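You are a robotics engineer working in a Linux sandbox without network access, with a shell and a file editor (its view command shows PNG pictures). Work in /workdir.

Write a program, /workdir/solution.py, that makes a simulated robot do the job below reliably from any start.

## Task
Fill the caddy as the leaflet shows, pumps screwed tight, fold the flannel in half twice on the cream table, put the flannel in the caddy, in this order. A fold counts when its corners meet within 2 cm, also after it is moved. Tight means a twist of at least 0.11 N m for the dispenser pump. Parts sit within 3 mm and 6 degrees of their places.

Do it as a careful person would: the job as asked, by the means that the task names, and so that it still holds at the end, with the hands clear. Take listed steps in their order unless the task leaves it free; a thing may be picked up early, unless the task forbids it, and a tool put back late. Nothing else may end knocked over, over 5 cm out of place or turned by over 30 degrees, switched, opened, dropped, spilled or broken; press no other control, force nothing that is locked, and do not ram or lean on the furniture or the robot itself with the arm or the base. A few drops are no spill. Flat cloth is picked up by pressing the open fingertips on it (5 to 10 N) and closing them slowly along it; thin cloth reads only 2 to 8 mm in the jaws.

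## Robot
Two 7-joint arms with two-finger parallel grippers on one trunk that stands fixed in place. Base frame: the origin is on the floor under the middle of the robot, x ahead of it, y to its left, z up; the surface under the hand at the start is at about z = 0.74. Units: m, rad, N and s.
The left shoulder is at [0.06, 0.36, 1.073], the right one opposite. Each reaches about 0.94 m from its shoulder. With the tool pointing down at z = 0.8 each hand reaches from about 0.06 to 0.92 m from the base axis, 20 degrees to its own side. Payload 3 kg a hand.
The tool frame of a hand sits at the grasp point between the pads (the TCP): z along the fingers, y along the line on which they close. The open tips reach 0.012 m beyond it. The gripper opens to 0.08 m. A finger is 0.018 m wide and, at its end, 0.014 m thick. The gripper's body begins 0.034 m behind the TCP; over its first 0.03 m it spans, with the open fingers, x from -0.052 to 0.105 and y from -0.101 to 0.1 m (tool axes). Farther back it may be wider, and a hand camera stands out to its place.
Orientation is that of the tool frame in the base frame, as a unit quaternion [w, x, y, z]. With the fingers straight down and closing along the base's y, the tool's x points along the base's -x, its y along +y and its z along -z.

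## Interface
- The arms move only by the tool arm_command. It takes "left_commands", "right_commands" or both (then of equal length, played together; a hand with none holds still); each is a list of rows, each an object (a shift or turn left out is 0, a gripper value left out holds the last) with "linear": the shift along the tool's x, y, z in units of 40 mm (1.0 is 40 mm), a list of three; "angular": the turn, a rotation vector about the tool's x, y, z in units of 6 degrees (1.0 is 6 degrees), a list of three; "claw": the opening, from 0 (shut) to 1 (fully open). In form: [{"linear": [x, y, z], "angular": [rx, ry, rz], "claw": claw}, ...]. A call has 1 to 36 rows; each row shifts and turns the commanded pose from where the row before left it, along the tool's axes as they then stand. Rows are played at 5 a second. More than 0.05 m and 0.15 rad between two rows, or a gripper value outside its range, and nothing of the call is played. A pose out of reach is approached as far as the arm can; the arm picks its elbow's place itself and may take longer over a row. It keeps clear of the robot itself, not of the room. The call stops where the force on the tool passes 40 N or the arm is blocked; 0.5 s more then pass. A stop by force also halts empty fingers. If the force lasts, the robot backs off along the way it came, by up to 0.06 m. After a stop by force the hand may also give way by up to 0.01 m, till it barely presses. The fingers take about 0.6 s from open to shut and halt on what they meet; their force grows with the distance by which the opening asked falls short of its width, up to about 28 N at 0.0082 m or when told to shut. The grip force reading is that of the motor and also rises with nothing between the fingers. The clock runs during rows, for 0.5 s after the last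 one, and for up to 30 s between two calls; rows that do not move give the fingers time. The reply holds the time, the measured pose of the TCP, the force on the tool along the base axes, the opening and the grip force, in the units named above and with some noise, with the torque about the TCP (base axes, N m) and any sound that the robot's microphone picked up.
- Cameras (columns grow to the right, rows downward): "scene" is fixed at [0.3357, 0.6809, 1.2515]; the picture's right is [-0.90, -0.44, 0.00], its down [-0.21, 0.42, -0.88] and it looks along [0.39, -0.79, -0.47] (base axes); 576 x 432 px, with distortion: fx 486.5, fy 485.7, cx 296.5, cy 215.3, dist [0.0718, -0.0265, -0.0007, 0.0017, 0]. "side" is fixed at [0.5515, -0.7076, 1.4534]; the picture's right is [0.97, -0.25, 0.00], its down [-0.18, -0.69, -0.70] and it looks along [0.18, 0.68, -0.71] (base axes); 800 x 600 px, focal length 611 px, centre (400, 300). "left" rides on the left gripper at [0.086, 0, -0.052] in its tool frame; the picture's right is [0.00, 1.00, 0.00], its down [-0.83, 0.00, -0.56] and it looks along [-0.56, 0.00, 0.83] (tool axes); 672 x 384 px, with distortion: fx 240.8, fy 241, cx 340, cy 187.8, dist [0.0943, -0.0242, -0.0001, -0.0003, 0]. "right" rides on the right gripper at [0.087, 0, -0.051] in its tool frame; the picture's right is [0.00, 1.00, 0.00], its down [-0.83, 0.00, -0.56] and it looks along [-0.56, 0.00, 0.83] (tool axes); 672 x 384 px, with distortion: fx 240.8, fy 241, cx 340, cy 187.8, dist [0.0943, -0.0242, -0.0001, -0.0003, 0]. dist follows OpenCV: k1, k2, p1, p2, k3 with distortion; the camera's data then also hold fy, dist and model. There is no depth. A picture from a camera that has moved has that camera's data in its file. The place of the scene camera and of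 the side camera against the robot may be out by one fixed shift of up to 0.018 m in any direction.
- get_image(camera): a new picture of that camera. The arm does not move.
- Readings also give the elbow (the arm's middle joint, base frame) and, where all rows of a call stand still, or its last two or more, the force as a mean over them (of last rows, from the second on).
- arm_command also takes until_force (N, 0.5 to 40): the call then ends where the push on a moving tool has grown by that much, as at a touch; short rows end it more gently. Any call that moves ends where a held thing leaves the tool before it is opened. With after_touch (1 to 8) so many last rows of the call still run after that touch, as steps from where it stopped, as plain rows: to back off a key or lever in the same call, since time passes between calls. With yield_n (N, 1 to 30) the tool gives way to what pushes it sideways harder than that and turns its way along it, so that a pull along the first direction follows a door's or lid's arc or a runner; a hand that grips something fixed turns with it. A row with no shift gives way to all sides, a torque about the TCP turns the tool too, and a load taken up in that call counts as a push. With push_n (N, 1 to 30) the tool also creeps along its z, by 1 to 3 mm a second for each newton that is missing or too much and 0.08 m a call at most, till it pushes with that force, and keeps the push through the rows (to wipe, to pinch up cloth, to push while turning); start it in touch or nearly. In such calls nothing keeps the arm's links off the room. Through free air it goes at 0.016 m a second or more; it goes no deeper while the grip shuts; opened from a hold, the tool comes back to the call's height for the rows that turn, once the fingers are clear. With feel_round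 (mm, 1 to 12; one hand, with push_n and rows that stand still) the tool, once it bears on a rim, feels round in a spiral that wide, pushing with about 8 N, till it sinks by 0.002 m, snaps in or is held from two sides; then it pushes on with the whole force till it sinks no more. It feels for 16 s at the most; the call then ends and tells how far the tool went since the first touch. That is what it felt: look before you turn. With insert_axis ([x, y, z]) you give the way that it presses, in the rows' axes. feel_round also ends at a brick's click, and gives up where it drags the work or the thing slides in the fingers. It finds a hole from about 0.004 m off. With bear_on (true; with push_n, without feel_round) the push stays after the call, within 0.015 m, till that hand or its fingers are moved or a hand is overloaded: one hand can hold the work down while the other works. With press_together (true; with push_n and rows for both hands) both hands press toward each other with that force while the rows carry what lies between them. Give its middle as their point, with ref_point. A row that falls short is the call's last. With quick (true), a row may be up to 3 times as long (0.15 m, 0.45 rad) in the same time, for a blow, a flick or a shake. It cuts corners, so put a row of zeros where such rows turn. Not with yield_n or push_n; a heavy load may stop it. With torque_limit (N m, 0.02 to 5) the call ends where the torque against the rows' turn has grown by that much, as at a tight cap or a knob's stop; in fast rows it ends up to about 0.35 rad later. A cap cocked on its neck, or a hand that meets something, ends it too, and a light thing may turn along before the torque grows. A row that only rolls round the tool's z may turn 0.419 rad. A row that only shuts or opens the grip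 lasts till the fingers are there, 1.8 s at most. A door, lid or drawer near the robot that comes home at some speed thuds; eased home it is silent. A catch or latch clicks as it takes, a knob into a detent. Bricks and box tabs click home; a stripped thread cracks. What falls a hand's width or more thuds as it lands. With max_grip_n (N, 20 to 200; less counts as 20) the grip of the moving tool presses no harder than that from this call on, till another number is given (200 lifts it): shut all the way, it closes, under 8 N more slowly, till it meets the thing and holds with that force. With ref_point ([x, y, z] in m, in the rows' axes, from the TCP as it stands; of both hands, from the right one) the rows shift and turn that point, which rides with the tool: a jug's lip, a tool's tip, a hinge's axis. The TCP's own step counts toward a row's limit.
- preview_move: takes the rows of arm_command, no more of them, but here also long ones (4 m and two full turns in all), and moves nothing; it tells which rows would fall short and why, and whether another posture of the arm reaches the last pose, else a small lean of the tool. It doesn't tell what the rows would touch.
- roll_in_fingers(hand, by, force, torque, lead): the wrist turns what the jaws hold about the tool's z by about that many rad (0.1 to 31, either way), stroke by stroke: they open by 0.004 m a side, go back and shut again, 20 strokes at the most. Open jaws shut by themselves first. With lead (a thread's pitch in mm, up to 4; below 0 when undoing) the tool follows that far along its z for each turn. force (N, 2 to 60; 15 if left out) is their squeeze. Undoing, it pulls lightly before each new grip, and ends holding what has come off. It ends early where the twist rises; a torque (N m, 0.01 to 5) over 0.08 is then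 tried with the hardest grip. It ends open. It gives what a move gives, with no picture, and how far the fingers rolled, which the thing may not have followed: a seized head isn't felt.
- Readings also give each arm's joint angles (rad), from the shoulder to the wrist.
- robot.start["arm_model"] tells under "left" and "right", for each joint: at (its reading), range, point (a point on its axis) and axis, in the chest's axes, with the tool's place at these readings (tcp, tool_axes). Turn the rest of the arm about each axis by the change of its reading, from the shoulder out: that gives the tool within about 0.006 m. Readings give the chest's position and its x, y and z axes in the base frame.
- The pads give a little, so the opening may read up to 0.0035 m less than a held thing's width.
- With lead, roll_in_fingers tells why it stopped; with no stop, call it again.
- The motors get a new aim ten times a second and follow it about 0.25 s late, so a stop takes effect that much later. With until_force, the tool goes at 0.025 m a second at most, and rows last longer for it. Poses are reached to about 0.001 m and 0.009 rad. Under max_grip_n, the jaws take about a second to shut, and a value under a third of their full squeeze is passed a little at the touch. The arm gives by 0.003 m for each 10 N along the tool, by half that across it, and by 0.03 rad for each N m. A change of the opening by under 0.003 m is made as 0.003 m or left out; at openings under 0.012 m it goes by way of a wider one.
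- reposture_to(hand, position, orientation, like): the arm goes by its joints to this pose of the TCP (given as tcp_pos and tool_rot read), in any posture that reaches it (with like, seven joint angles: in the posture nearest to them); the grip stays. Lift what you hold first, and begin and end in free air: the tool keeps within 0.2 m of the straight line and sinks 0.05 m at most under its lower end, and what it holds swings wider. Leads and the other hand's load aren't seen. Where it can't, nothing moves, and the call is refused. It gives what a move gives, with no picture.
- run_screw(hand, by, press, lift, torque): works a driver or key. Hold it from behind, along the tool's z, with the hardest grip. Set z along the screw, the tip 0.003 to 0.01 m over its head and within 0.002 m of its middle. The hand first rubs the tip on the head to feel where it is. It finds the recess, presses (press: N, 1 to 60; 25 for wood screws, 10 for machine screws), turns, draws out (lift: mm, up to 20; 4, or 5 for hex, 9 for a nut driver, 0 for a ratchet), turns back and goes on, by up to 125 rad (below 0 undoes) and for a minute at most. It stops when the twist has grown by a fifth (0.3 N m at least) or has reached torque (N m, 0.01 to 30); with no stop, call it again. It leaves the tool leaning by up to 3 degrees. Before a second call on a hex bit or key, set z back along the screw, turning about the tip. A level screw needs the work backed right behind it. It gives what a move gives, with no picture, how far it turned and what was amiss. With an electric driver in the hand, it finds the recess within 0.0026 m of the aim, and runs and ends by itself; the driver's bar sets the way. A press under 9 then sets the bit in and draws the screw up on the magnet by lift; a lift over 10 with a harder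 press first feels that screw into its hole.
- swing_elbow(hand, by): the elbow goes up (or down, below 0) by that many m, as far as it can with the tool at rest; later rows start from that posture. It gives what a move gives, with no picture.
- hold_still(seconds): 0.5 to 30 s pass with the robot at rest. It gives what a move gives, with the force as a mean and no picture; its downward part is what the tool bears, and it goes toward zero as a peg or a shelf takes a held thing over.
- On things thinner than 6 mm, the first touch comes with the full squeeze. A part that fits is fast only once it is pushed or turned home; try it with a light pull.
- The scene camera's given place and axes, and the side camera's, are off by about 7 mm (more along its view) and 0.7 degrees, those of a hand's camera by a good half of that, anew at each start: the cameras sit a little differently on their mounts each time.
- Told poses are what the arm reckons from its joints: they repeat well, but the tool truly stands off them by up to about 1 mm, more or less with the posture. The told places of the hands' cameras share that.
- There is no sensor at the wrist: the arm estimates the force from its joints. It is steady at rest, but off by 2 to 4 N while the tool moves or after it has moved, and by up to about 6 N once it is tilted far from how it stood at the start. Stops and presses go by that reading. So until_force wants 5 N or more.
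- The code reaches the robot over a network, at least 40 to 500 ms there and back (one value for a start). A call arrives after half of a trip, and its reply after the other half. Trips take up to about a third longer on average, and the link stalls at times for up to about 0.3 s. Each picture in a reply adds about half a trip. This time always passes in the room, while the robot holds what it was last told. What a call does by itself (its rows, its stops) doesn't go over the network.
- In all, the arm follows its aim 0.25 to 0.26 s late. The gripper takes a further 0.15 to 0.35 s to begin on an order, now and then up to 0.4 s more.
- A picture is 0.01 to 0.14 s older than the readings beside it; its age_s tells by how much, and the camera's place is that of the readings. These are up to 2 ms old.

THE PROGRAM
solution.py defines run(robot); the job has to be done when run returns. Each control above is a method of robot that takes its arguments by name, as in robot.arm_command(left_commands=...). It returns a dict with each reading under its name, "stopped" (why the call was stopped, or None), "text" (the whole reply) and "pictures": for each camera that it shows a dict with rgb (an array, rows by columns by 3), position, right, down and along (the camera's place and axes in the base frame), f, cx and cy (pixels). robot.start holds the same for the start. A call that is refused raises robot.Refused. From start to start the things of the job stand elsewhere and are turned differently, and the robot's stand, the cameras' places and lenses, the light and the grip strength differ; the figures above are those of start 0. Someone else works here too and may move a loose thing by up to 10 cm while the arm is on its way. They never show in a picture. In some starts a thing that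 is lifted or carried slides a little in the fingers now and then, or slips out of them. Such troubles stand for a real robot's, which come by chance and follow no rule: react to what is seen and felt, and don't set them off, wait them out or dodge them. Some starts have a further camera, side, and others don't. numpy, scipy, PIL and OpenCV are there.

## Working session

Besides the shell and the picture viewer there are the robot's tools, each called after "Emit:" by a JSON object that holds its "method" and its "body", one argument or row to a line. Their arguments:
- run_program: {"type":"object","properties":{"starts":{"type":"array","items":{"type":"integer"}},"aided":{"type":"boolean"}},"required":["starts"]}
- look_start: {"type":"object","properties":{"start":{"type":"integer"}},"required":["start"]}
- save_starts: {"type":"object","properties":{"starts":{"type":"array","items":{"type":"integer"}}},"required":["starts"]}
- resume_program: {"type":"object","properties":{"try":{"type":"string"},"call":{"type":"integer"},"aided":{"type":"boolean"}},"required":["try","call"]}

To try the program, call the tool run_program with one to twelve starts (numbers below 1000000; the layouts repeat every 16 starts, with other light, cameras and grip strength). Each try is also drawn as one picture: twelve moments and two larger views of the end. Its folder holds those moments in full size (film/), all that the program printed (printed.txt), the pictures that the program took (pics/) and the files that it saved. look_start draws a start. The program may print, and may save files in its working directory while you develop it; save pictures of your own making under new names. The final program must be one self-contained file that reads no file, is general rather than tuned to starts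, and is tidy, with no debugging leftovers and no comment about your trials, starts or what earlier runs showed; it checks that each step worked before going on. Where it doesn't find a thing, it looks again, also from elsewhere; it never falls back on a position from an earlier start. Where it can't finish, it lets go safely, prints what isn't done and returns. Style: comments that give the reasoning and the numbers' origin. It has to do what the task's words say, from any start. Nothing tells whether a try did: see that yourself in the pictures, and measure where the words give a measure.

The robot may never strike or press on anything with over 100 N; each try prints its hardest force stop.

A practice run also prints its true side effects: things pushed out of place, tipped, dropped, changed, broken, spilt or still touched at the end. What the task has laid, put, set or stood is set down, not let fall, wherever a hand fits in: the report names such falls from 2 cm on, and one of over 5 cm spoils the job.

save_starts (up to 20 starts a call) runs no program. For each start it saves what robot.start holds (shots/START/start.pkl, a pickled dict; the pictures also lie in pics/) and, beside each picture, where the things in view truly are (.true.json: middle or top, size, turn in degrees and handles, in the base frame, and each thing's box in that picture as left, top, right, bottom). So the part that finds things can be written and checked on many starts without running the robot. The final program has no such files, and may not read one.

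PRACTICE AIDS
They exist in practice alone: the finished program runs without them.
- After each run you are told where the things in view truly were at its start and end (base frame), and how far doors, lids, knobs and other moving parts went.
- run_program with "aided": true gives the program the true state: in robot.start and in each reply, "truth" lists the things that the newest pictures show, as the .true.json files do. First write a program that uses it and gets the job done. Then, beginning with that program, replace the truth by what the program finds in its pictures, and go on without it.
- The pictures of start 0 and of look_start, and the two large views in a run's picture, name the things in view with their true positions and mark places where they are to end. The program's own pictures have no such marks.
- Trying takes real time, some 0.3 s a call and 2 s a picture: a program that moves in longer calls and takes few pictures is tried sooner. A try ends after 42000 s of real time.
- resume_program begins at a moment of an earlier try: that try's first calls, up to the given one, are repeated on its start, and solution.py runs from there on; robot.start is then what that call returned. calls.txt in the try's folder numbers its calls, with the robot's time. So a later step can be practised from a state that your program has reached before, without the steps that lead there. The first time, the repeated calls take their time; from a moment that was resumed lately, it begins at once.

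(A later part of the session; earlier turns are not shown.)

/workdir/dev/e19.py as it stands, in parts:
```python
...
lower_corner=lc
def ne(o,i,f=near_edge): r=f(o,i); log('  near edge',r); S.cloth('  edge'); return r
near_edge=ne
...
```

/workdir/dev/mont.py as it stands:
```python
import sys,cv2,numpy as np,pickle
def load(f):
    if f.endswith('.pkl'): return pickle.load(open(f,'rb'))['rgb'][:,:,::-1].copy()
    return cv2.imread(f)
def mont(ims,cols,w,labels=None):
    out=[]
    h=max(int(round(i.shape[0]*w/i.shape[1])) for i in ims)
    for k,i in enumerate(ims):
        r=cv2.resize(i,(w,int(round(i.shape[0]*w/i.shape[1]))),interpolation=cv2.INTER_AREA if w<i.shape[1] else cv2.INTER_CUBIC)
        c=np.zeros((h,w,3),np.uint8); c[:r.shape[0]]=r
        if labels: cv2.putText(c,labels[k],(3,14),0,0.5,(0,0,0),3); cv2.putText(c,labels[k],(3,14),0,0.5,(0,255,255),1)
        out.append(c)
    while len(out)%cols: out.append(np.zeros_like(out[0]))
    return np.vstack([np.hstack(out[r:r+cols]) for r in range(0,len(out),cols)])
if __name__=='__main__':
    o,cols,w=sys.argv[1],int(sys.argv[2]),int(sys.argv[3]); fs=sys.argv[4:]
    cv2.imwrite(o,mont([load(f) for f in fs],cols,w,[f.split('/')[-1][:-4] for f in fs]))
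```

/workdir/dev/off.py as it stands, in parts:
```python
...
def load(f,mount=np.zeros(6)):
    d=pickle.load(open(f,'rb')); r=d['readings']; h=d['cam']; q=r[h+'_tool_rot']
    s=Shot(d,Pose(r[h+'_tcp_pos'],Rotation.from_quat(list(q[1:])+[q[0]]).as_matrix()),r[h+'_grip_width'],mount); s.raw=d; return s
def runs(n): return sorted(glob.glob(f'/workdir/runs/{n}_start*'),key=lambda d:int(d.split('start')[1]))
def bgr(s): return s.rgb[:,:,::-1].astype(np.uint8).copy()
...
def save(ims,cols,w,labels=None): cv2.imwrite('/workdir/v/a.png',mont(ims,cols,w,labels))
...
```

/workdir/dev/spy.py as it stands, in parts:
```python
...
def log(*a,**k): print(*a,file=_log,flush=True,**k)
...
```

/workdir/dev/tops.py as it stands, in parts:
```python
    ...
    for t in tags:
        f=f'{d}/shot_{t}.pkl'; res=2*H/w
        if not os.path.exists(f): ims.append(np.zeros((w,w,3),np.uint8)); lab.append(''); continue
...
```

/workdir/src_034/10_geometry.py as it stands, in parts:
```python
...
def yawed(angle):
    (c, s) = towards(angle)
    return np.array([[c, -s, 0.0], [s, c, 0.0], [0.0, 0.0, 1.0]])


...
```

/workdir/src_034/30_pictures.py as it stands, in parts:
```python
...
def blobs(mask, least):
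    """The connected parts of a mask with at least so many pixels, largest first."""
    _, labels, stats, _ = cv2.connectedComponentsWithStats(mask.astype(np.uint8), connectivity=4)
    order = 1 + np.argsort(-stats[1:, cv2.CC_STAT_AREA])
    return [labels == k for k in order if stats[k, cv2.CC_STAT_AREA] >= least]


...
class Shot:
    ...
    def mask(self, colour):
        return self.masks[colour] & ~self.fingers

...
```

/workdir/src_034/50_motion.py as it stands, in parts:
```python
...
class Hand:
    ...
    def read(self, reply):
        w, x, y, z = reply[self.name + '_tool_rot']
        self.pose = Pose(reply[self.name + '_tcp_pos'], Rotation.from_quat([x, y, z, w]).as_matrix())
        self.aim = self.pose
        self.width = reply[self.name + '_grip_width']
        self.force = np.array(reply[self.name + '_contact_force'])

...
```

```bash
cd /workdir; cat > /tmp/t13.py <<'EOF'
from off import *
import re
rows=[];rows2=[]
for d in runs(sys.argv[1]):
    L=open(d+'/log.txt').read()
    C=lambda t:[np.array(eval(m)) for m in re.findall(r'^'+t+r' cloth (\[\[.*\]\])',L,re.M)]
    if not C('fold'): print(d,'none'); continue
    f=C('fold')[-1]; o=np.argsort(-f[:,2]); f=f[o]; a=C('fold1')[-1][o]; v=re.findall(r'VAR (\S+) (\S+)',L)[0]
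    F=lambda c,yaw=0:' '.join('%4d%4d'%tuple(x) for x in np.round((c[:3,:2]-c[3,:2])@yawed(yaw)[:2,:2]*1000))
    h=C('st_f1held')[-1][o]; pre=C('  ')[-3][o]
    p=C('st_f2pinch'); w=re.findall(r'HAND f2pinch \[.*\] (\S+)',L)
    rows.append('%s %3s L%4d%4d R%4d%4d | Bmv%3d%3d held%4d |'%(v[0],d[23:],*np.round((a[1]-a[0])[:2]*1000),*np.round((a[2]-a[3])[:2]*1000),round((h[3]-pre[3])[0]*1000),round((a[3]-h[3])[0]*1000),round((h[2]-h[3])[0]*1000))+F(f)+' z0 %d'%round((f[0,2]-f[3,2])*1000)+(' | pinch w %s c1-c0 %s'%(w[-1],np.round((p[-1][o][1]-p[-1][o][0])*1000).astype(int)) if p else ''))
    if C('st_end'):
        e=C('st_end')[-1][o]; yaw=float(re.findall(r'CADDY \[.*?\] (\S+)',L)[0])+90
        D=lambda c,y:(c[:3,:2]-c[3,:2])@yawed(y)[:2,:2]*1000
        rows2.append('%s %3s w %s d'%(v[1],d[23:],re.findall(r'HAND shut \[.*\] (\S+)',L)[-1].ljust(6))+' '.join('%4d%4d'%tuple(x) for x in np.round(D(e,yaw)-D(f,0))))
print(*sorted(rows),sep='\n'); print(*sorted(rows2),sep='\n')
EOF
./py /tmp/t13.py 035
```

```text
F0   4 L  -3 -25 R   1  -1 | Bmv -4  0 held  21 |   0   5   -1   6    1  -2 z0 22 | pinch w 0.0077 c1-c0 [-19 -18  23]
F0  52 L  -2 -22 R  -5   5 | Bmv -3  0 held  17 |  -4   0   -2  -3   -6   2 z0 23 | pinch w 0.0067 c1-c0 [-12 -18  30]
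F0 100 L   2 -23 R  -5   2 | Bmv -1  1 held  16 |   0   4    6  -7   -5   1 z0 20 | pinch w 0.0068 c1-c0 [-12 -31  28]
F0 148 L  -3 -26 R  -5   5 | Bmv -2  0 held  18 |  -1  -4    1  -2   -5   3 z0 19 | pinch w 0.0072 c1-c0 [-10 -25  24]
F1  20 L   2 -24 R   1   1 | Bmv -7 -1 held  23 |  10  23    2   7    1   0 z0 31 | pinch w 0.007 c1-c0 [-11 -12  21]
F1  68 L   1 -19 R  -2   3 | Bmv -1 -1 held  16 |  -3 -11    1 -24   -3   0 z0 20 | pinch w 0.0066 c1-c0 [-16 -26  38]
F1 116 L  -7 -21 R  -1  -2 | Bmv -2 -1 held  17 |  -1  -3   -7  -2   -3  -3 z0 23 | pinch w 0.0077 c1-c0 [-16 -12  26]
F1 164 L  -6 -26 R  -7   0 | Bmv -6 -1 held  24 |  -7   1  -10   4   -8  -1 z0 25 | pinch w 0.0073 c1-c0 [-22 -21  18]
F2  36 L  -2 -15 R  -5   4 | Bmv -1  0 held  17 |  -8  15    1  -5   -6   2 z0 18 | pinch w 0.0051 c1-c0 [-4 -5  1]
F2  84 L   3 -12 R  -5   3 | Bmv -1  0 held  16 |   6  14    6  -9   -6   2 z0 26 | pinch w 0.008 c1-c0 [  2 -12  30]
F2 132 L  -5 -15 R  -2  -1 | Bmv -2  0 held  19 |  -8  15   -1  -4   -3  -2 z0 18 | pinch w 0.0046 c1-c0 [-9 -3 -6]
F2 180 L  -6 -18 R  -5   0 | Bmv -2  0 held  20 |   6  10   -5  -2   -5  -4 z0 23 | pinch w 0.0053 c1-c0 [ -6 -15  12]
T0   4 w 0.0106 d   4   0    6  -1    3  -3
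T0  68 w 0.0096 d   4   3    5   0    4  -1
T0 132 w 0.0092 d   3  -4    7  -6    5  -4
T1  20 w 0.0097 d  -2  -4    5  -3    2  -4
T1  84 w 0.0095 d   1  -2    2  -2    4  -2
T1 148 w 0.0111 d   5  -2    6  -3    5  -5
T2  36 w 0.0097 d  -5   1    2  -2    5  -3
T2 100 w 0.011  d  -5   5    1  -1    3  -2
T2 164 w 0.0106 d   7  -2    9  -6    7  -3
T3  52 w 0.0097 d   6  -5    9  -5    6  -4
T3 116 w 0.0106 d   8  -4   12  -6    5  -3
T3 180 w 0.0099 d  -1  -3    4  -3    3  -2
```

```bash
cd /workdir; cat > /tmp/v6.py <<'EOF'
from off import *
import re
ims=[];lab=[]
for spec in sys.argv[1:]:
    d=f'/workdir/runs/{spec.split(":")[0]}_start{spec.split(":")[1]}'
    L=open(d+'/log.txt').read(); i=L.rindex('fold1 cloth')
    after=re.findall(r'shot (\S+)',L[i:])[:4]
    for t in after:
        im=bgr(load(f'{d}/shot_{t}.pkl'))[:,100:580]; ims.append(im); lab.append(spec+' '+t)
save(ims,4,400,lab)
EOF
./py /tmp/v6.py 035:20 035:100 035:68 035:4
```

```text
(no output)
```

View /workdir/v/a.png

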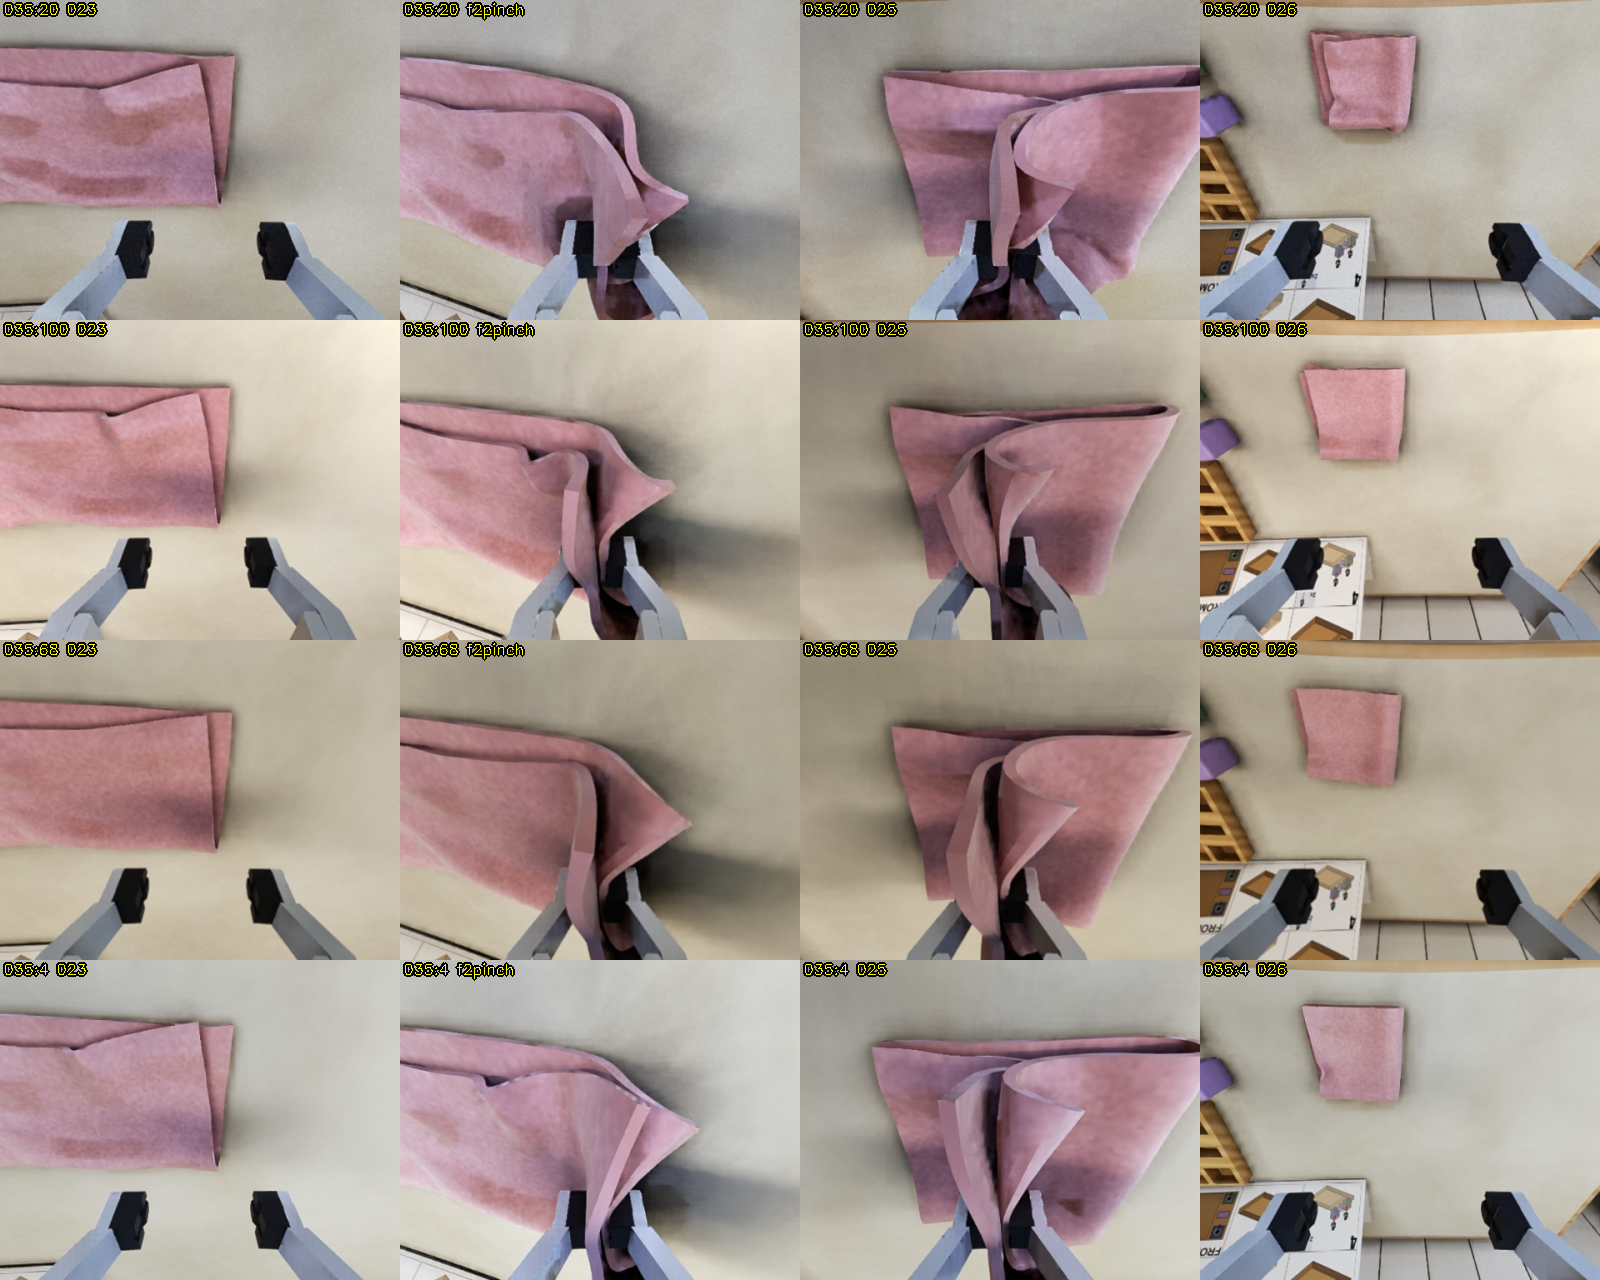

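```bash
cd /workdir; cat > /tmp/v7.py <<'EOF'
from off import *
import re
ims=[];lab=[]
for spec in sys.argv[2:]:
    d=f'/workdir/runs/{spec.split(":")[0]}_start{spec.split(":")[1]}'
    L=open(d+'/log.txt').read(); i=L.index('near edge',L.index('near edge')+5) if sys.argv[1]=='brink' else L.index('near edge')
    t=re.findall(r'shot (\S+) (?:left|right)',L[:i])[-1]
    s=load(f'{d}/shot_{t}.pkl'); im=bgr(s); m=blobs(s.mask('pink'),400)[0]; p=np.argwhere(m); c=((p.min(0)+p.max(0))/2).astype(int); r=int(np.ptp(p,axis=0).max()/2+6)
    im=cv2.copyMakeBorder(im,200,200,200,200,0); c+=200
    ims.append(im[c[0]-r:c[0]+r,c[1]-r:c[1]+r]); lab.append(spec+' '+t)
save(ims,4,400,lab)
EOF
./py /tmp/v7.py brink 035:20 035:100 035:68 035:4 035:84 035:36 034:130 034:138 034:125 034:134 034:137 034:136; grep -h "^over2 #" runs/034_start*/log.txt | cut -c1-110
```

```text
over2 #191 t=533 gaps [3, 4, 6, 9, 10, 10] ('sides', array([0.1456, 0.1476]), 'area 0.0195', 'folds', 2, array
over2 #205 t=561 gaps [3, 4, 6, 9, 10, 10] ('sides', array([0.1434, 0.1459]), 'area 0.0194', 'folds', 2, array
over2 #193 t=570 gaps [9, 9, 9, 10, 16, 18] ('sides', array([0.141 , 0.1419]), 'area 0.0186', 'folds', 2, arra
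over2 #196 t=577 gaps [9, 9, 9, 10, 16, 18] ('sides', array([0.1418, 0.1426]), 'area 0.0187', 'folds', 2, arra
over2 #197 t=541 gaps [4, 4, 7, 13, 13, 17] ('sides', array([0.1449, 0.1501]), 'area 0.0198', 'folds', 2, arra
over2 #200 t=547 gaps [4, 4, 7, 13, 13, 17] ('sides', array([0.1422, 0.145 ]), 'area 0.0196', 'folds', 2, arra
over2 #242 t=619 gaps [4, 5, 6, 8, 11, 14] ('sides', array([0.1407, 0.1429]), 'area 0.0188', 'folds', 2, array
over2 #245 t=624 gaps [4, 5, 6, 8, 11, 14] ('sides', array([0.1386, 0.1405]), 'area 0.0185', 'folds', 2, array
over2 #202 t=535 gaps [2, 5, 6, 11, 13, 13] ('sides', array([0.1401, 0.141 ]), 'area 0.0184', 'folds', 2, arra
over2 #205 t=541 gaps [2, 5, 6, 11, 13, 13] ('sides', array([0.1374, 0.1409]), 'area 0.0183', 'folds', 2, arra
over2 #201 t=529 gaps [0, 3, 3, 5, 5, 8] ('sides', array([0.1428, 0.1435]), 'area 0.0190', 'folds', 2, array([
over2 #204 t=534 gaps [0, 3, 3, 5, 5, 8] ('sides', array([0.1379, 0.1432]), 'area 0.0188', 'folds', 2, array([
over2 #198 t=574 gaps [8, 11, 14, 17, 20, 24] ('sides', array([0.1421, 0.1472]), 'area 0.0187', 'folds', 2, ar
over2 #212 t=599 gaps [8, 11, 14, 17, 20, 24] ('sides', array([0.142 , 0.1467]), 'area 0.0187', 'folds', 2, ar
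over2 #201 t=557 gaps [1, 5, 5, 8, 9, 13] ('sides', array([0.1399, 0.1434]), 'area 0.0188', 'folds', 2, array(
over2 #215 t=582 gaps [1, 5, 5, 8, 9, 13] ('sides', array([0.1383, 0.1431]), 'area 0.0186', 'folds', 2, array(
over2 #192 t=562 gaps [3, 4, 5, 11, 14, 15] ('sides', array([0.1399, 0.1405]), 'area 0.0185', 'folds', 2, arra
over2 #206 t=589 gaps [3, 4, 5, 11, 14, 15] ('sides', array([0.1397, 0.1415]), 'area 0.0184', 'folds', 2, arra
over2 #215 t=589 gaps [1, 4, 5, 6, 6, 11] ('sides', array([0.1424, 0.1434]), 'area 0.0190', 'folds', 2, array(
over2 #218 t=594 gaps [1, 4, 5, 6, 6, 11] ('sides', array([0.1369, 0.1431]), 'area 0.0187', 'folds', 2, array(
over2 #226 t=575 gaps [6, 9, 9, 12, 14, 21] ('sides', array([0.1405, 0.143 ]), 'area 0.0189', 'folds', 2, arra
over2 #229 t=580 gaps [6, 9, 9, 12, 14, 21] ('sides', array([0.1419, 0.1433]), 'area 0.0189', 'folds', 2, arra
over2 #196 t=527 gaps [2, 4, 6, 16, 17, 17] ('sides', array([0.1389, 0.1447]), 'area 0.0185', 'folds', 2, arra
over2 #210 t=549 gaps [2, 4, 6, 16, 17, 17] ('sides', array([0.1389, 0.1399]), 'area 0.0183', 'folds', 2, arra
```

View /workdir/v/a.png

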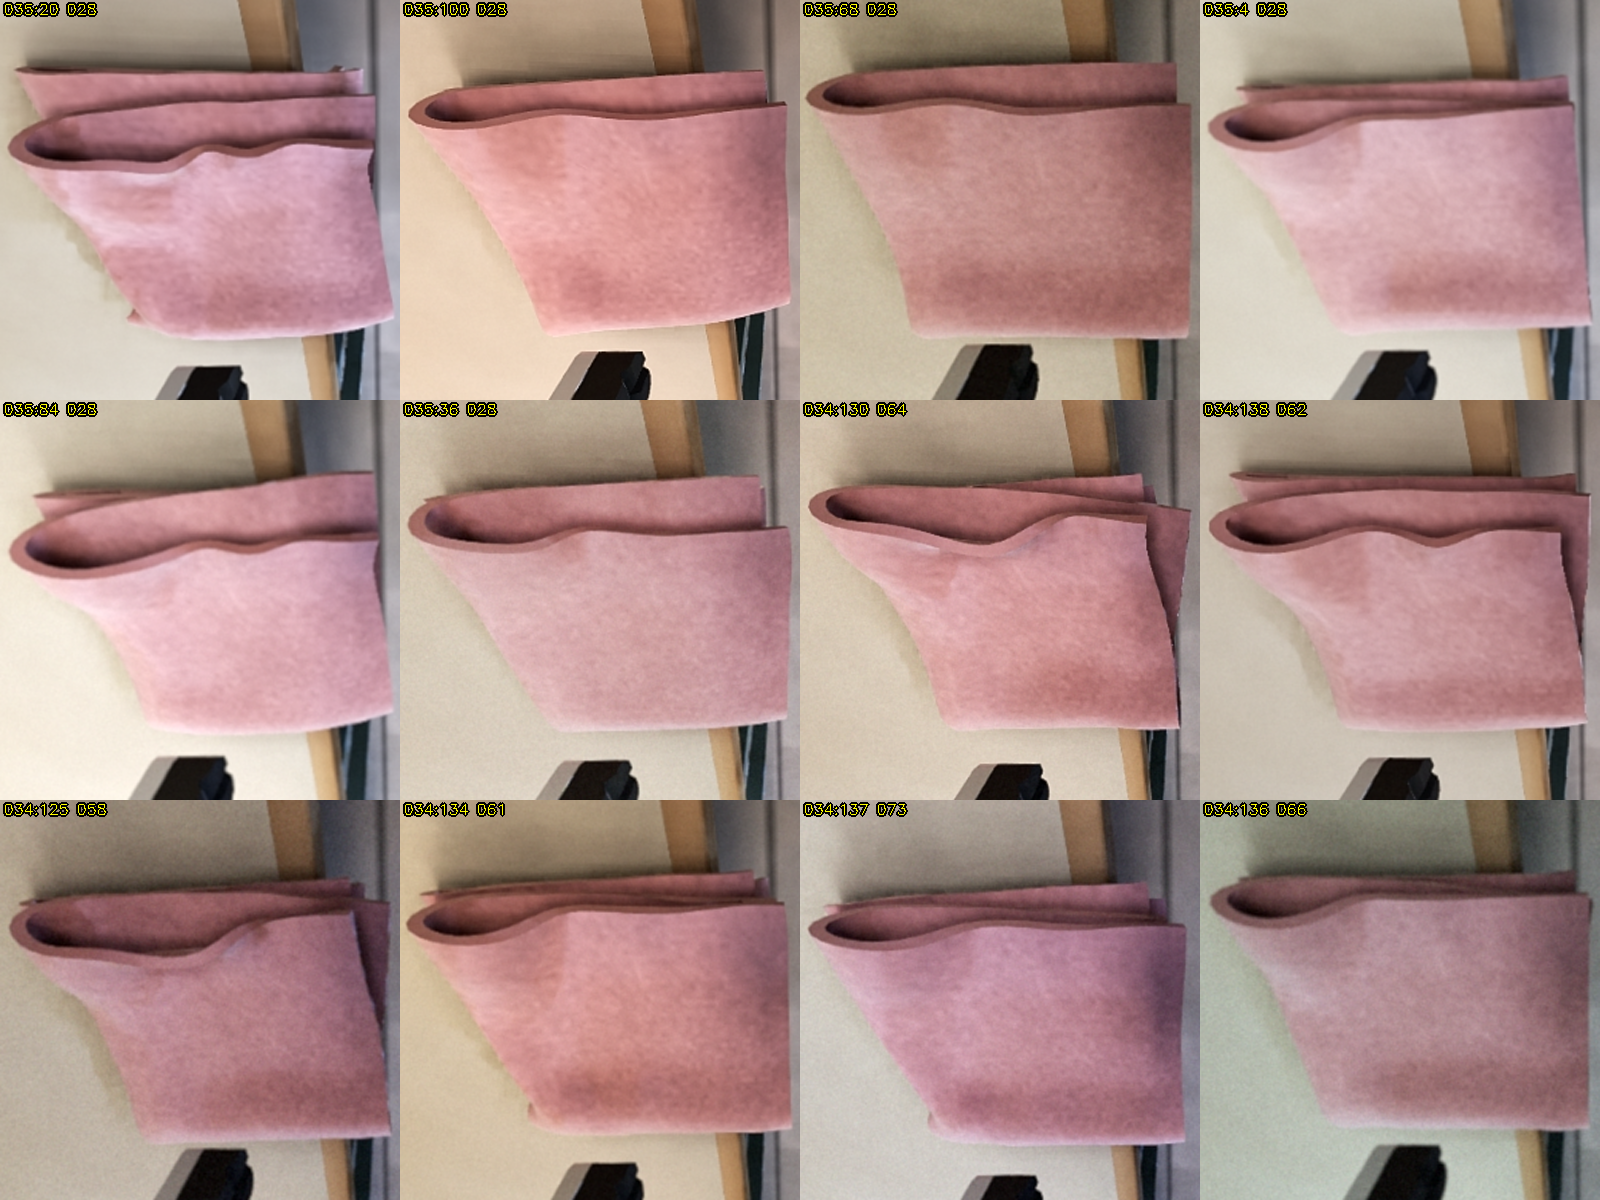

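```bash
cd /workdir; grep -A14 "fold1 cloth" runs/035_start20/log.txt | cut -c1-170; sed -n 55,75p runs/035_start20/rows.txt | cut -c1-140; ls shots | head -30 | tr '\n' ' '; grep -h "pinched 2" runs/034_start*/log.txt | tr '\n' ' '; grep -n "resume\|robot.start" dev/e1[0-7]*.py | head -5; cat dev/off.py; cat src/30_pictures.py | head -90
```

```text
fold1 cloth [[0.61, 0.272, 0.743], [0.612, 0.248, 0.752], [0.598, -0.004, 0.749], [0.597, -0.005, 0.743]] open 0.52 top 0.766 #64 t=127.7
#66 shot 023 left
#72 shot f2pinch left
HAND f2pinch [0.6694, 0.2316, 0.7785] 0.007
st_f2pinch cloth [[0.635, 0.258, 0.774], [0.624, 0.246, 0.795], [0.597, 0.006, 0.749], [0.595, 0.006, 0.743]] open 0.46 top 0.795 #72 t=139.3
#74 shot 025 left
  lower corner [0.5945 0.0075]
   cloth [[0.619, 0.078, 0.798], [0.611, 0.059, 0.815], [0.597, 0.005, 0.749], [0.595, 0.005, 0.743]] open 0.27 top 0.818 #74 t=143.3
#79 shot 026 left
#82 shot 027 left
fold cloth [[0.605, 0.028, 0.774], [0.597, 0.012, 0.759], [0.596, 0.005, 0.749], [0.595, 0.005, 0.743]] open 0.27 top 0.787 #82 t=158.3
  near edge [0.5968 0.0584]
  edge cloth [[0.605, 0.028, 0.774], [0.597, 0.012, 0.759], [0.596, 0.005, 0.749], [0.595, 0.005, 0.743]] open 0.27 top 0.787 #83 t=161.4
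CADDY [ 0.8516 -0.3295  0.74  ] -92.92758860628592 [ 0.8103 -0.3714  0.7893] 20.00000000000001 #89
#91 shot 028 right
#81 t=158.3 arm_ l9 p=[0.6597, 0.0731, 1.0194] F=[-1.1, 0.5, 1.2] w=0.0801 g=0.1 j=[0.956, 0.468, -0.607, 1.651, 0.291, 1.112, 0.271] r9 p=[
#83 t=161.4 arm_ l9 p=[0.5007, 0.3605, 1.0315] F=[-1.8, -1.1, 0.3] w=0.0801 g=0.1 j=[0.813, -0.386, -0.785, 2.466, -0.33, 0.979, 0.255] 
#84 t=165.5 arm_ l16 p=[0.6768, 0.0733, 0.7906] F=[-1.6, -0.2, 0.1] w=0.04 g=0.0 j=[0.787, 0.843, -0.403, 1.635, 0.438, 0.759, -1.471] 
#85 t=167.3 arm_ l5 p=[0.6779, 0.0727, 0.7683] F=[-1.5, 0.3, 4.3] w=0.04 g=0.2 j=[0.784, 0.89, -0.398, 1.618, 0.475, 0.728, -1.487] 
#86 t=170.2 arm_ l10 p=[0.5956, 0.0704, 0.7685] F=[2.2, 0.9, 5.0] w=0.04 g=0.3 j=[0.92, 0.731, -0.415, 1.939, 0.524, 0.576, -1.419] 
#87 t=171.4 arm_ l2 p=[0.5944, 0.0703, 0.7968] F=[-0.9, 0.3, 0.6] w=0.04 g=0.0 j=[0.941, 0.667, -0.443, 1.962, 0.483, 0.618, -1.393] 
#88 t=172.8 arm_ l3 p=[0.5952, 0.0697, 0.9021] F=[-0.5, -0.6, 1.4] w=0.04 g=0.0 j=[1.031, 0.464, -0.565, 1.983, 0.349, 0.791, -1.306] 
#89 t=176.5 arm_ l14 p=[0.4986, 0.3605, 1.0305] F=[0.6, 1.2, 2.7] w=0.0801 g=0.1 j=[0.829, -0.4, -0.799, 2.475, -0.349, 0.979, 0.274] 
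#90 t=179.4 arm_ r11 p=[0.5129, 0.0507, 0.8598] F=[-1.6, 1.5, 0.1] w=0.0801 g=0.1 j=[0.759, 0.482, -0.023, 1.983, 0.012, 0.682, -0.845] 
#92 t=183.5 arm_ r12 p=[0.4705, 0.0435, 0.7498] F=[-3.7, -3.4, 4.7] w=0.0801 g=0.1 j=[2.278, 1.723, -1.091, 2.1, -0.953, 0.333, 1.354] 
#93 t=185.3 arm_ r5 p=[0.5388, 0.0442, 0.7373] F=[-1.1, -2.3, 2.8] w=0.0801 g=0.1 j=[2.033, 1.705, -1.101, 1.911, -1.194, 0.386, 1.501] 
#94 t=187.1 arm_ r5 p=[0.539, 0.0431, 0.7519] F=[-2.2, -1.4, 1.5] w=0.0264 g=1.0 j=[1.979, 1.569, -1.052, 1.925, -1.36, 0.485, 1.559] 
#95 t=190.8 arm_ r12 p=[0.5496, 0.0445, 0.7681] F=[0.2, -0.7, -0.4] w=0.0262 g=0.2 j=[0.7, 0.7, -0.037, 1.969, -0.766, 0.276, -0.176] 
#96 t=192.8 arm_ r1 p=[0.5498, 0.0445, 0.7683] F=[0.4, -0.7, 0.1] w=0.0097 g=31.7 j=[0.702, 0.7, -0.038, 1.969, -0.768, 0.276, -0.173] 
#98 t=196.3 arm_ r11 p=[0.6292, 0.0445, 0.9293] F=[0.1, -0.4, -1.2] w=0.0097 g=32.1 j=[0.323, 0.635, 0.363, 1.569, -0.257, 0.983, -0.801] 
#100 t=203.3 arm_ r28 p=[0.9104, -0.3762, 0.8988] F=[-1.1, -0.9, -0.7] w=0.0097 g=31.8 j=[-0.127, 1.063, 0.195, 0.972, -0.243, 0.771, -1.438
#102 t=206.4 arm_ r9 p=[0.8359, -0.3723, 0.8261] F=[-0.3, 0.0, 0.2] w=0.0097 g=31.7 j=[-0.161, 0.895, 0.169, 1.484, -0.284, 0.435, -1.36] 
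#104 t=208.7 arm_ r5 p=[0.8096, -0.3716, 0.7888] F=[-2.4, -0.4, 1.1] w=0.0095 g=31.6 j=[-0.15, 0.899, 0.14, 1.585, -0.309, 0.333, -1.326] 
#106 t=210.5 arm_ r1 p=[0.8096, -0.3716, 0.7889] F=[-2.6, -0.4, 1.1] w=0.0356 g=0.1 j=[-0.15, 0.899, 0.14, 1.585, -0.309, 0.333, -1.326] 
#108 t=213.0 arm_ r6 p=[0.7933, -0.371, 0.8359] F=[-0.7, -1.1, -1.4] w=0.0354 g=0.1 j=[-0.173, 0.759, 0.161, 1.705, -0.304, 0.354, -1.326] 
#109 t=214.3 arm_ r2 p=[0.7925, -0.3704, 0.9191] F=[-0.6, -0.6, -1.4] w=0.0354 g=0.1 j=[-0.213, 0.606, 0.218, 1.73, -0.264, 0.487, -1.361] 
0 1 10 11 12 13 14 15 2 3 4 5 5000 5001 5002 5003 5004 5005 5006 5007 5008 5009 5010 5011 5012 5013 5014 5015 5016 5017   pinched 2 [0.0068] #184 t=523   pinched 2 [0.0076] #186 t=559   pinched 2 [0.0068] #190 t=530   pinched 2 [0.007] #235 t=609   pinched 2 [0.0069] #195 t=525   pinched 2 [0.0067] #194 t=519   pinched 2 [0.007] #191 t=564   pinched 2 [0.0067] #194 t=546   pinched 2 [0.007] #185 t=551   pinched 2 [0.0072] #208 t=579   pinched 2 [0.0065] #219 t=565   pinched 2 [0.0067] #189 t=518 dev/e11.py:8:    S=Spy(robot); st=dict(robot.start)
dev/e13.py:1:# ---- carry trials from a resumed folded state
dev/e13.py:20:    globals()['S']=Spy(robot); st=dict(robot.start)
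import sys,glob,pickle,os,time; sys.path.insert(0,'/workdir/dev')
for f in sorted(glob.glob('/workdir/src/[0-9]*.py')): exec(compile(open(f).read(),f,'exec'))
from mont import mont
np.set_printoptions(precision=2,suppress=True,linewidth=200)
def load(f,mount=np.zeros(6)):
    d=pickle.load(open(f,'rb')); r=d['readings']; h=d['cam']; q=r[h+'_tool_rot']
    s=Shot(d,Pose(r[h+'_tcp_pos'],Rotation.from_quat(list(q[1:])+[q[0]]).as_matrix()),r[h+'_grip_width'],mount); s.raw=d; return s
def runs(n): return sorted(glob.glob(f'/workdir/runs/{n}_start*'),key=lambda d:int(d.split('start')[1]))
def bgr(s): return s.rgb[:,:,::-1].astype(np.uint8).copy()
COL={'wood':(0,128,255),'pink':(180,105,255),'purple':(160,0,128),'blue':(255,0,0),'green':(0,200,0),'black':(0,0,0),'cream':(255,255,255)}
def seg(s):
    im=np.full(s.size+(3,),128,np.uint8)
    for k,c in COL.items(): im[s.mask(k)]=c
    im[s.fingers]=bgr(s)[s.fingers]; return im
def save(ims,cols,w,labels=None): cv2.imwrite('/workdir/v/a.png',mont(ims,cols,w,labels))
MOUNTS=pickle.load(open('/workdir/dev/mounts.pkl','rb')) if os.path.exists('/workdir/dev/mounts.pkl') else {}
def cload(f):
    k=int(f.split('_start')[1].split('/')[0]); s=load(f)
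    if k in MOUNTS: s.remount(MOUNTS[k][s.raw['cam']])
    return s
def draw(s,fits,scale=3,crop=None,pad=25,others=()):
    im=cv2.resize(bgr(s),None,fx=scale,fy=scale,interpolation=cv2.INTER_CUBIC); U=[]
    for body,pose in fits:
        loc,n,ch=edge_points(s,body,pose,others); uv=s.project(pose.points(loc)); U.append(s.project(pose.points(body.corners)))
        for u in uv: cv2.circle(im,tuple(np.round(((u+0.5)*scale-0.5)*4).astype(int)),4,(0,0,255),-1,cv2.LINE_AA,2)
    if crop:
        U=np.vstack(U); c=(U.min(0)+U.max(0))/2; r=np.ptp(U,axis=0).max()/2+pad; r=min(r,190); c=np.clip(c,r,np.array(s.size[::-1])-r)
        im=im[int((c[1]-r)*scale):int((c[1]+r)*scale),int((c[0]-r)*scale):int((c[0]+r)*scale)]
    return im
# ---------------------------------------------------------------------------------------------
# Pictures
# ---------------------------------------------------------------------------------------------
# Colours are judged against the cream table in the same picture, which takes out exposure and
# colour cast: (log red/green, log blue/green) gives a hue (from, to) and a least strength.
HUES = {'wood': (-85, -25, 0.18), 'pink': (-12, 70, 0.11), 'purple': (36, 88, 0.16),
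        'blue': (94, 150, 0.15), 'green': (165, 245, 0.09)}
# Where things may be: the table top inside its wooden rim (x from, x to, y from, y to).
TOP = (0.578, 1.25, -0.648, 0.608)


def blobs(mask, least):
    """The connected parts of a mask with at least so many pixels, largest first."""
    _, labels, stats, _ = cv2.connectedComponentsWithStats(mask.astype(np.uint8), connectivity=4)
    order = 1 + np.argsort(-stats[1:, cv2.CC_STAT_AREA])
    return [labels == k for k in order if stats[k, cv2.CC_STAT_AREA] >= least]


def grown(mask, pixels):
    size = 2 * abs(pixels) + 1
    disc = cv2.getStructuringElement(cv2.MORPH_ELLIPSE, (size, size))
    return (cv2.dilate if pixels > 0 else cv2.erode)(mask.astype(np.uint8), disc) > 0


def pick(image, uv):
    return image[np.round(uv[:, 1]).astype(int), np.round(uv[:, 0]).astype(int)]


def sample(image, uv):
    uv = np.clip(uv, -10.0, 2000.0).astype(np.float32)
    flat = uv.reshape(-1, 1, 2) if uv.ndim == 2 else uv
    values = cv2.remap(image, flat[..., 0], flat[..., 1], cv2.INTER_LINEAR)
    return values.reshape(uv.shape[:-1] + image.shape[2:])


class Shot:
    """A hand camera's picture. `mount` is that camera's offset from its told place (see nudged)."""

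    def __init__(self, picture, hand, opening, mount, cream=None):
        self.rgb = np.asarray(picture['rgb'])[..., :3].astype(np.float32)
        self.size = self.rgb.shape[:2]
        axes = np.array([picture['right'], picture['down'], picture['along']], float).T
        self.told = Pose(picture['position'], Rotation.from_matrix(axes).as_matrix())
        self.focal = np.array([picture['f'], picture.get('fy', picture['f'])], float)
        self.centre = np.array([picture['cx'], picture['cy']], float)
        self.dist = np.array(picture.get('dist', np.zeros(5)), float)
        self.hand, self.opening = hand, opening
        self.remount(mount)
        self.fingers = self.finger_mask()
        self.judge_colours(cream)

    def remount(self, mount):
        self.camera = self.told.nudged(np.asarray(mount, float))

    def project(self, points, camera=None):
        c = (camera or self.camera).local(points)
        # Points far outside the view are kept outside: the lens's polynomial would fold them back.
        depth = np.maximum(c[..., 2], 0.4 * np.hypot(c[..., 0], c[..., 1]) + 1e-6)
        x, y = c[..., 0] / depth, c[..., 1] / depth
        k1, k2, p1, p2, k3 = self.dist
        r2 = np.minimum(x * x + y * y, 3.0)
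        g = 1 + r2 * (k1 + r2 * (k2 + r2 * k3))
        return np.stack([x * g + 2 * p1 * x * y + p2 * (r2 + 2 * x * x),
                         y * g + p1 * (r2 + 2 * y * y) + 2 * p2 * x * y], -1) * self.focal + self.centre

    def on_level(self, uv, z):
        """Where the sight lines through these pixels meet the height z."""
        matrix = np.array([[self.focal[0], 0, self.centre[0]], [0, self.focal[1], self.centre[1]], [0, 0, 1]])
        flat = cv2.undistortPoints(np.asarray(uv, float).reshape(-1, 1, 2), matrix, self.dist)[:, 0]
        rays = np.c_[flat, np.ones(len(flat))] @ self.camera.R.T
        along = (z - self.camera.p[2]) / np.minimum(rays[:, 2], -1e-3)
        return (self.camera.p + rays * along[:, None]).reshape(np.shape(uv)[:-1] + (3,))

    def inside(self, uv, margin=2):
        return ((uv >= margin) & (uv < np.array(self.size[::-1]) - 1 - margin)).all(-1)

    def outline(self, points):
        """The mask of the convex body with these corners."""
        points = np.asarray(points, float)
        if len(points) <= 8:
            # Midpoints too, since the lens bends long edges.
            points = ((points[:, None] + points[None]) / 2).reshape(-1, 3)
        mask = np.zeros(self.size, np.uint8)
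        hull = cv2.convexHull(np.round(self.project(points) * 16).astype(np.int32))
        cv2.fillConvexPoly(mask, hull, 1, shift=4)
        return mask > 0

    def finger_mask(self):
        """Pads and the links behind them, which splay outward."""
        mask = np.zeros(self.size, bool)
```

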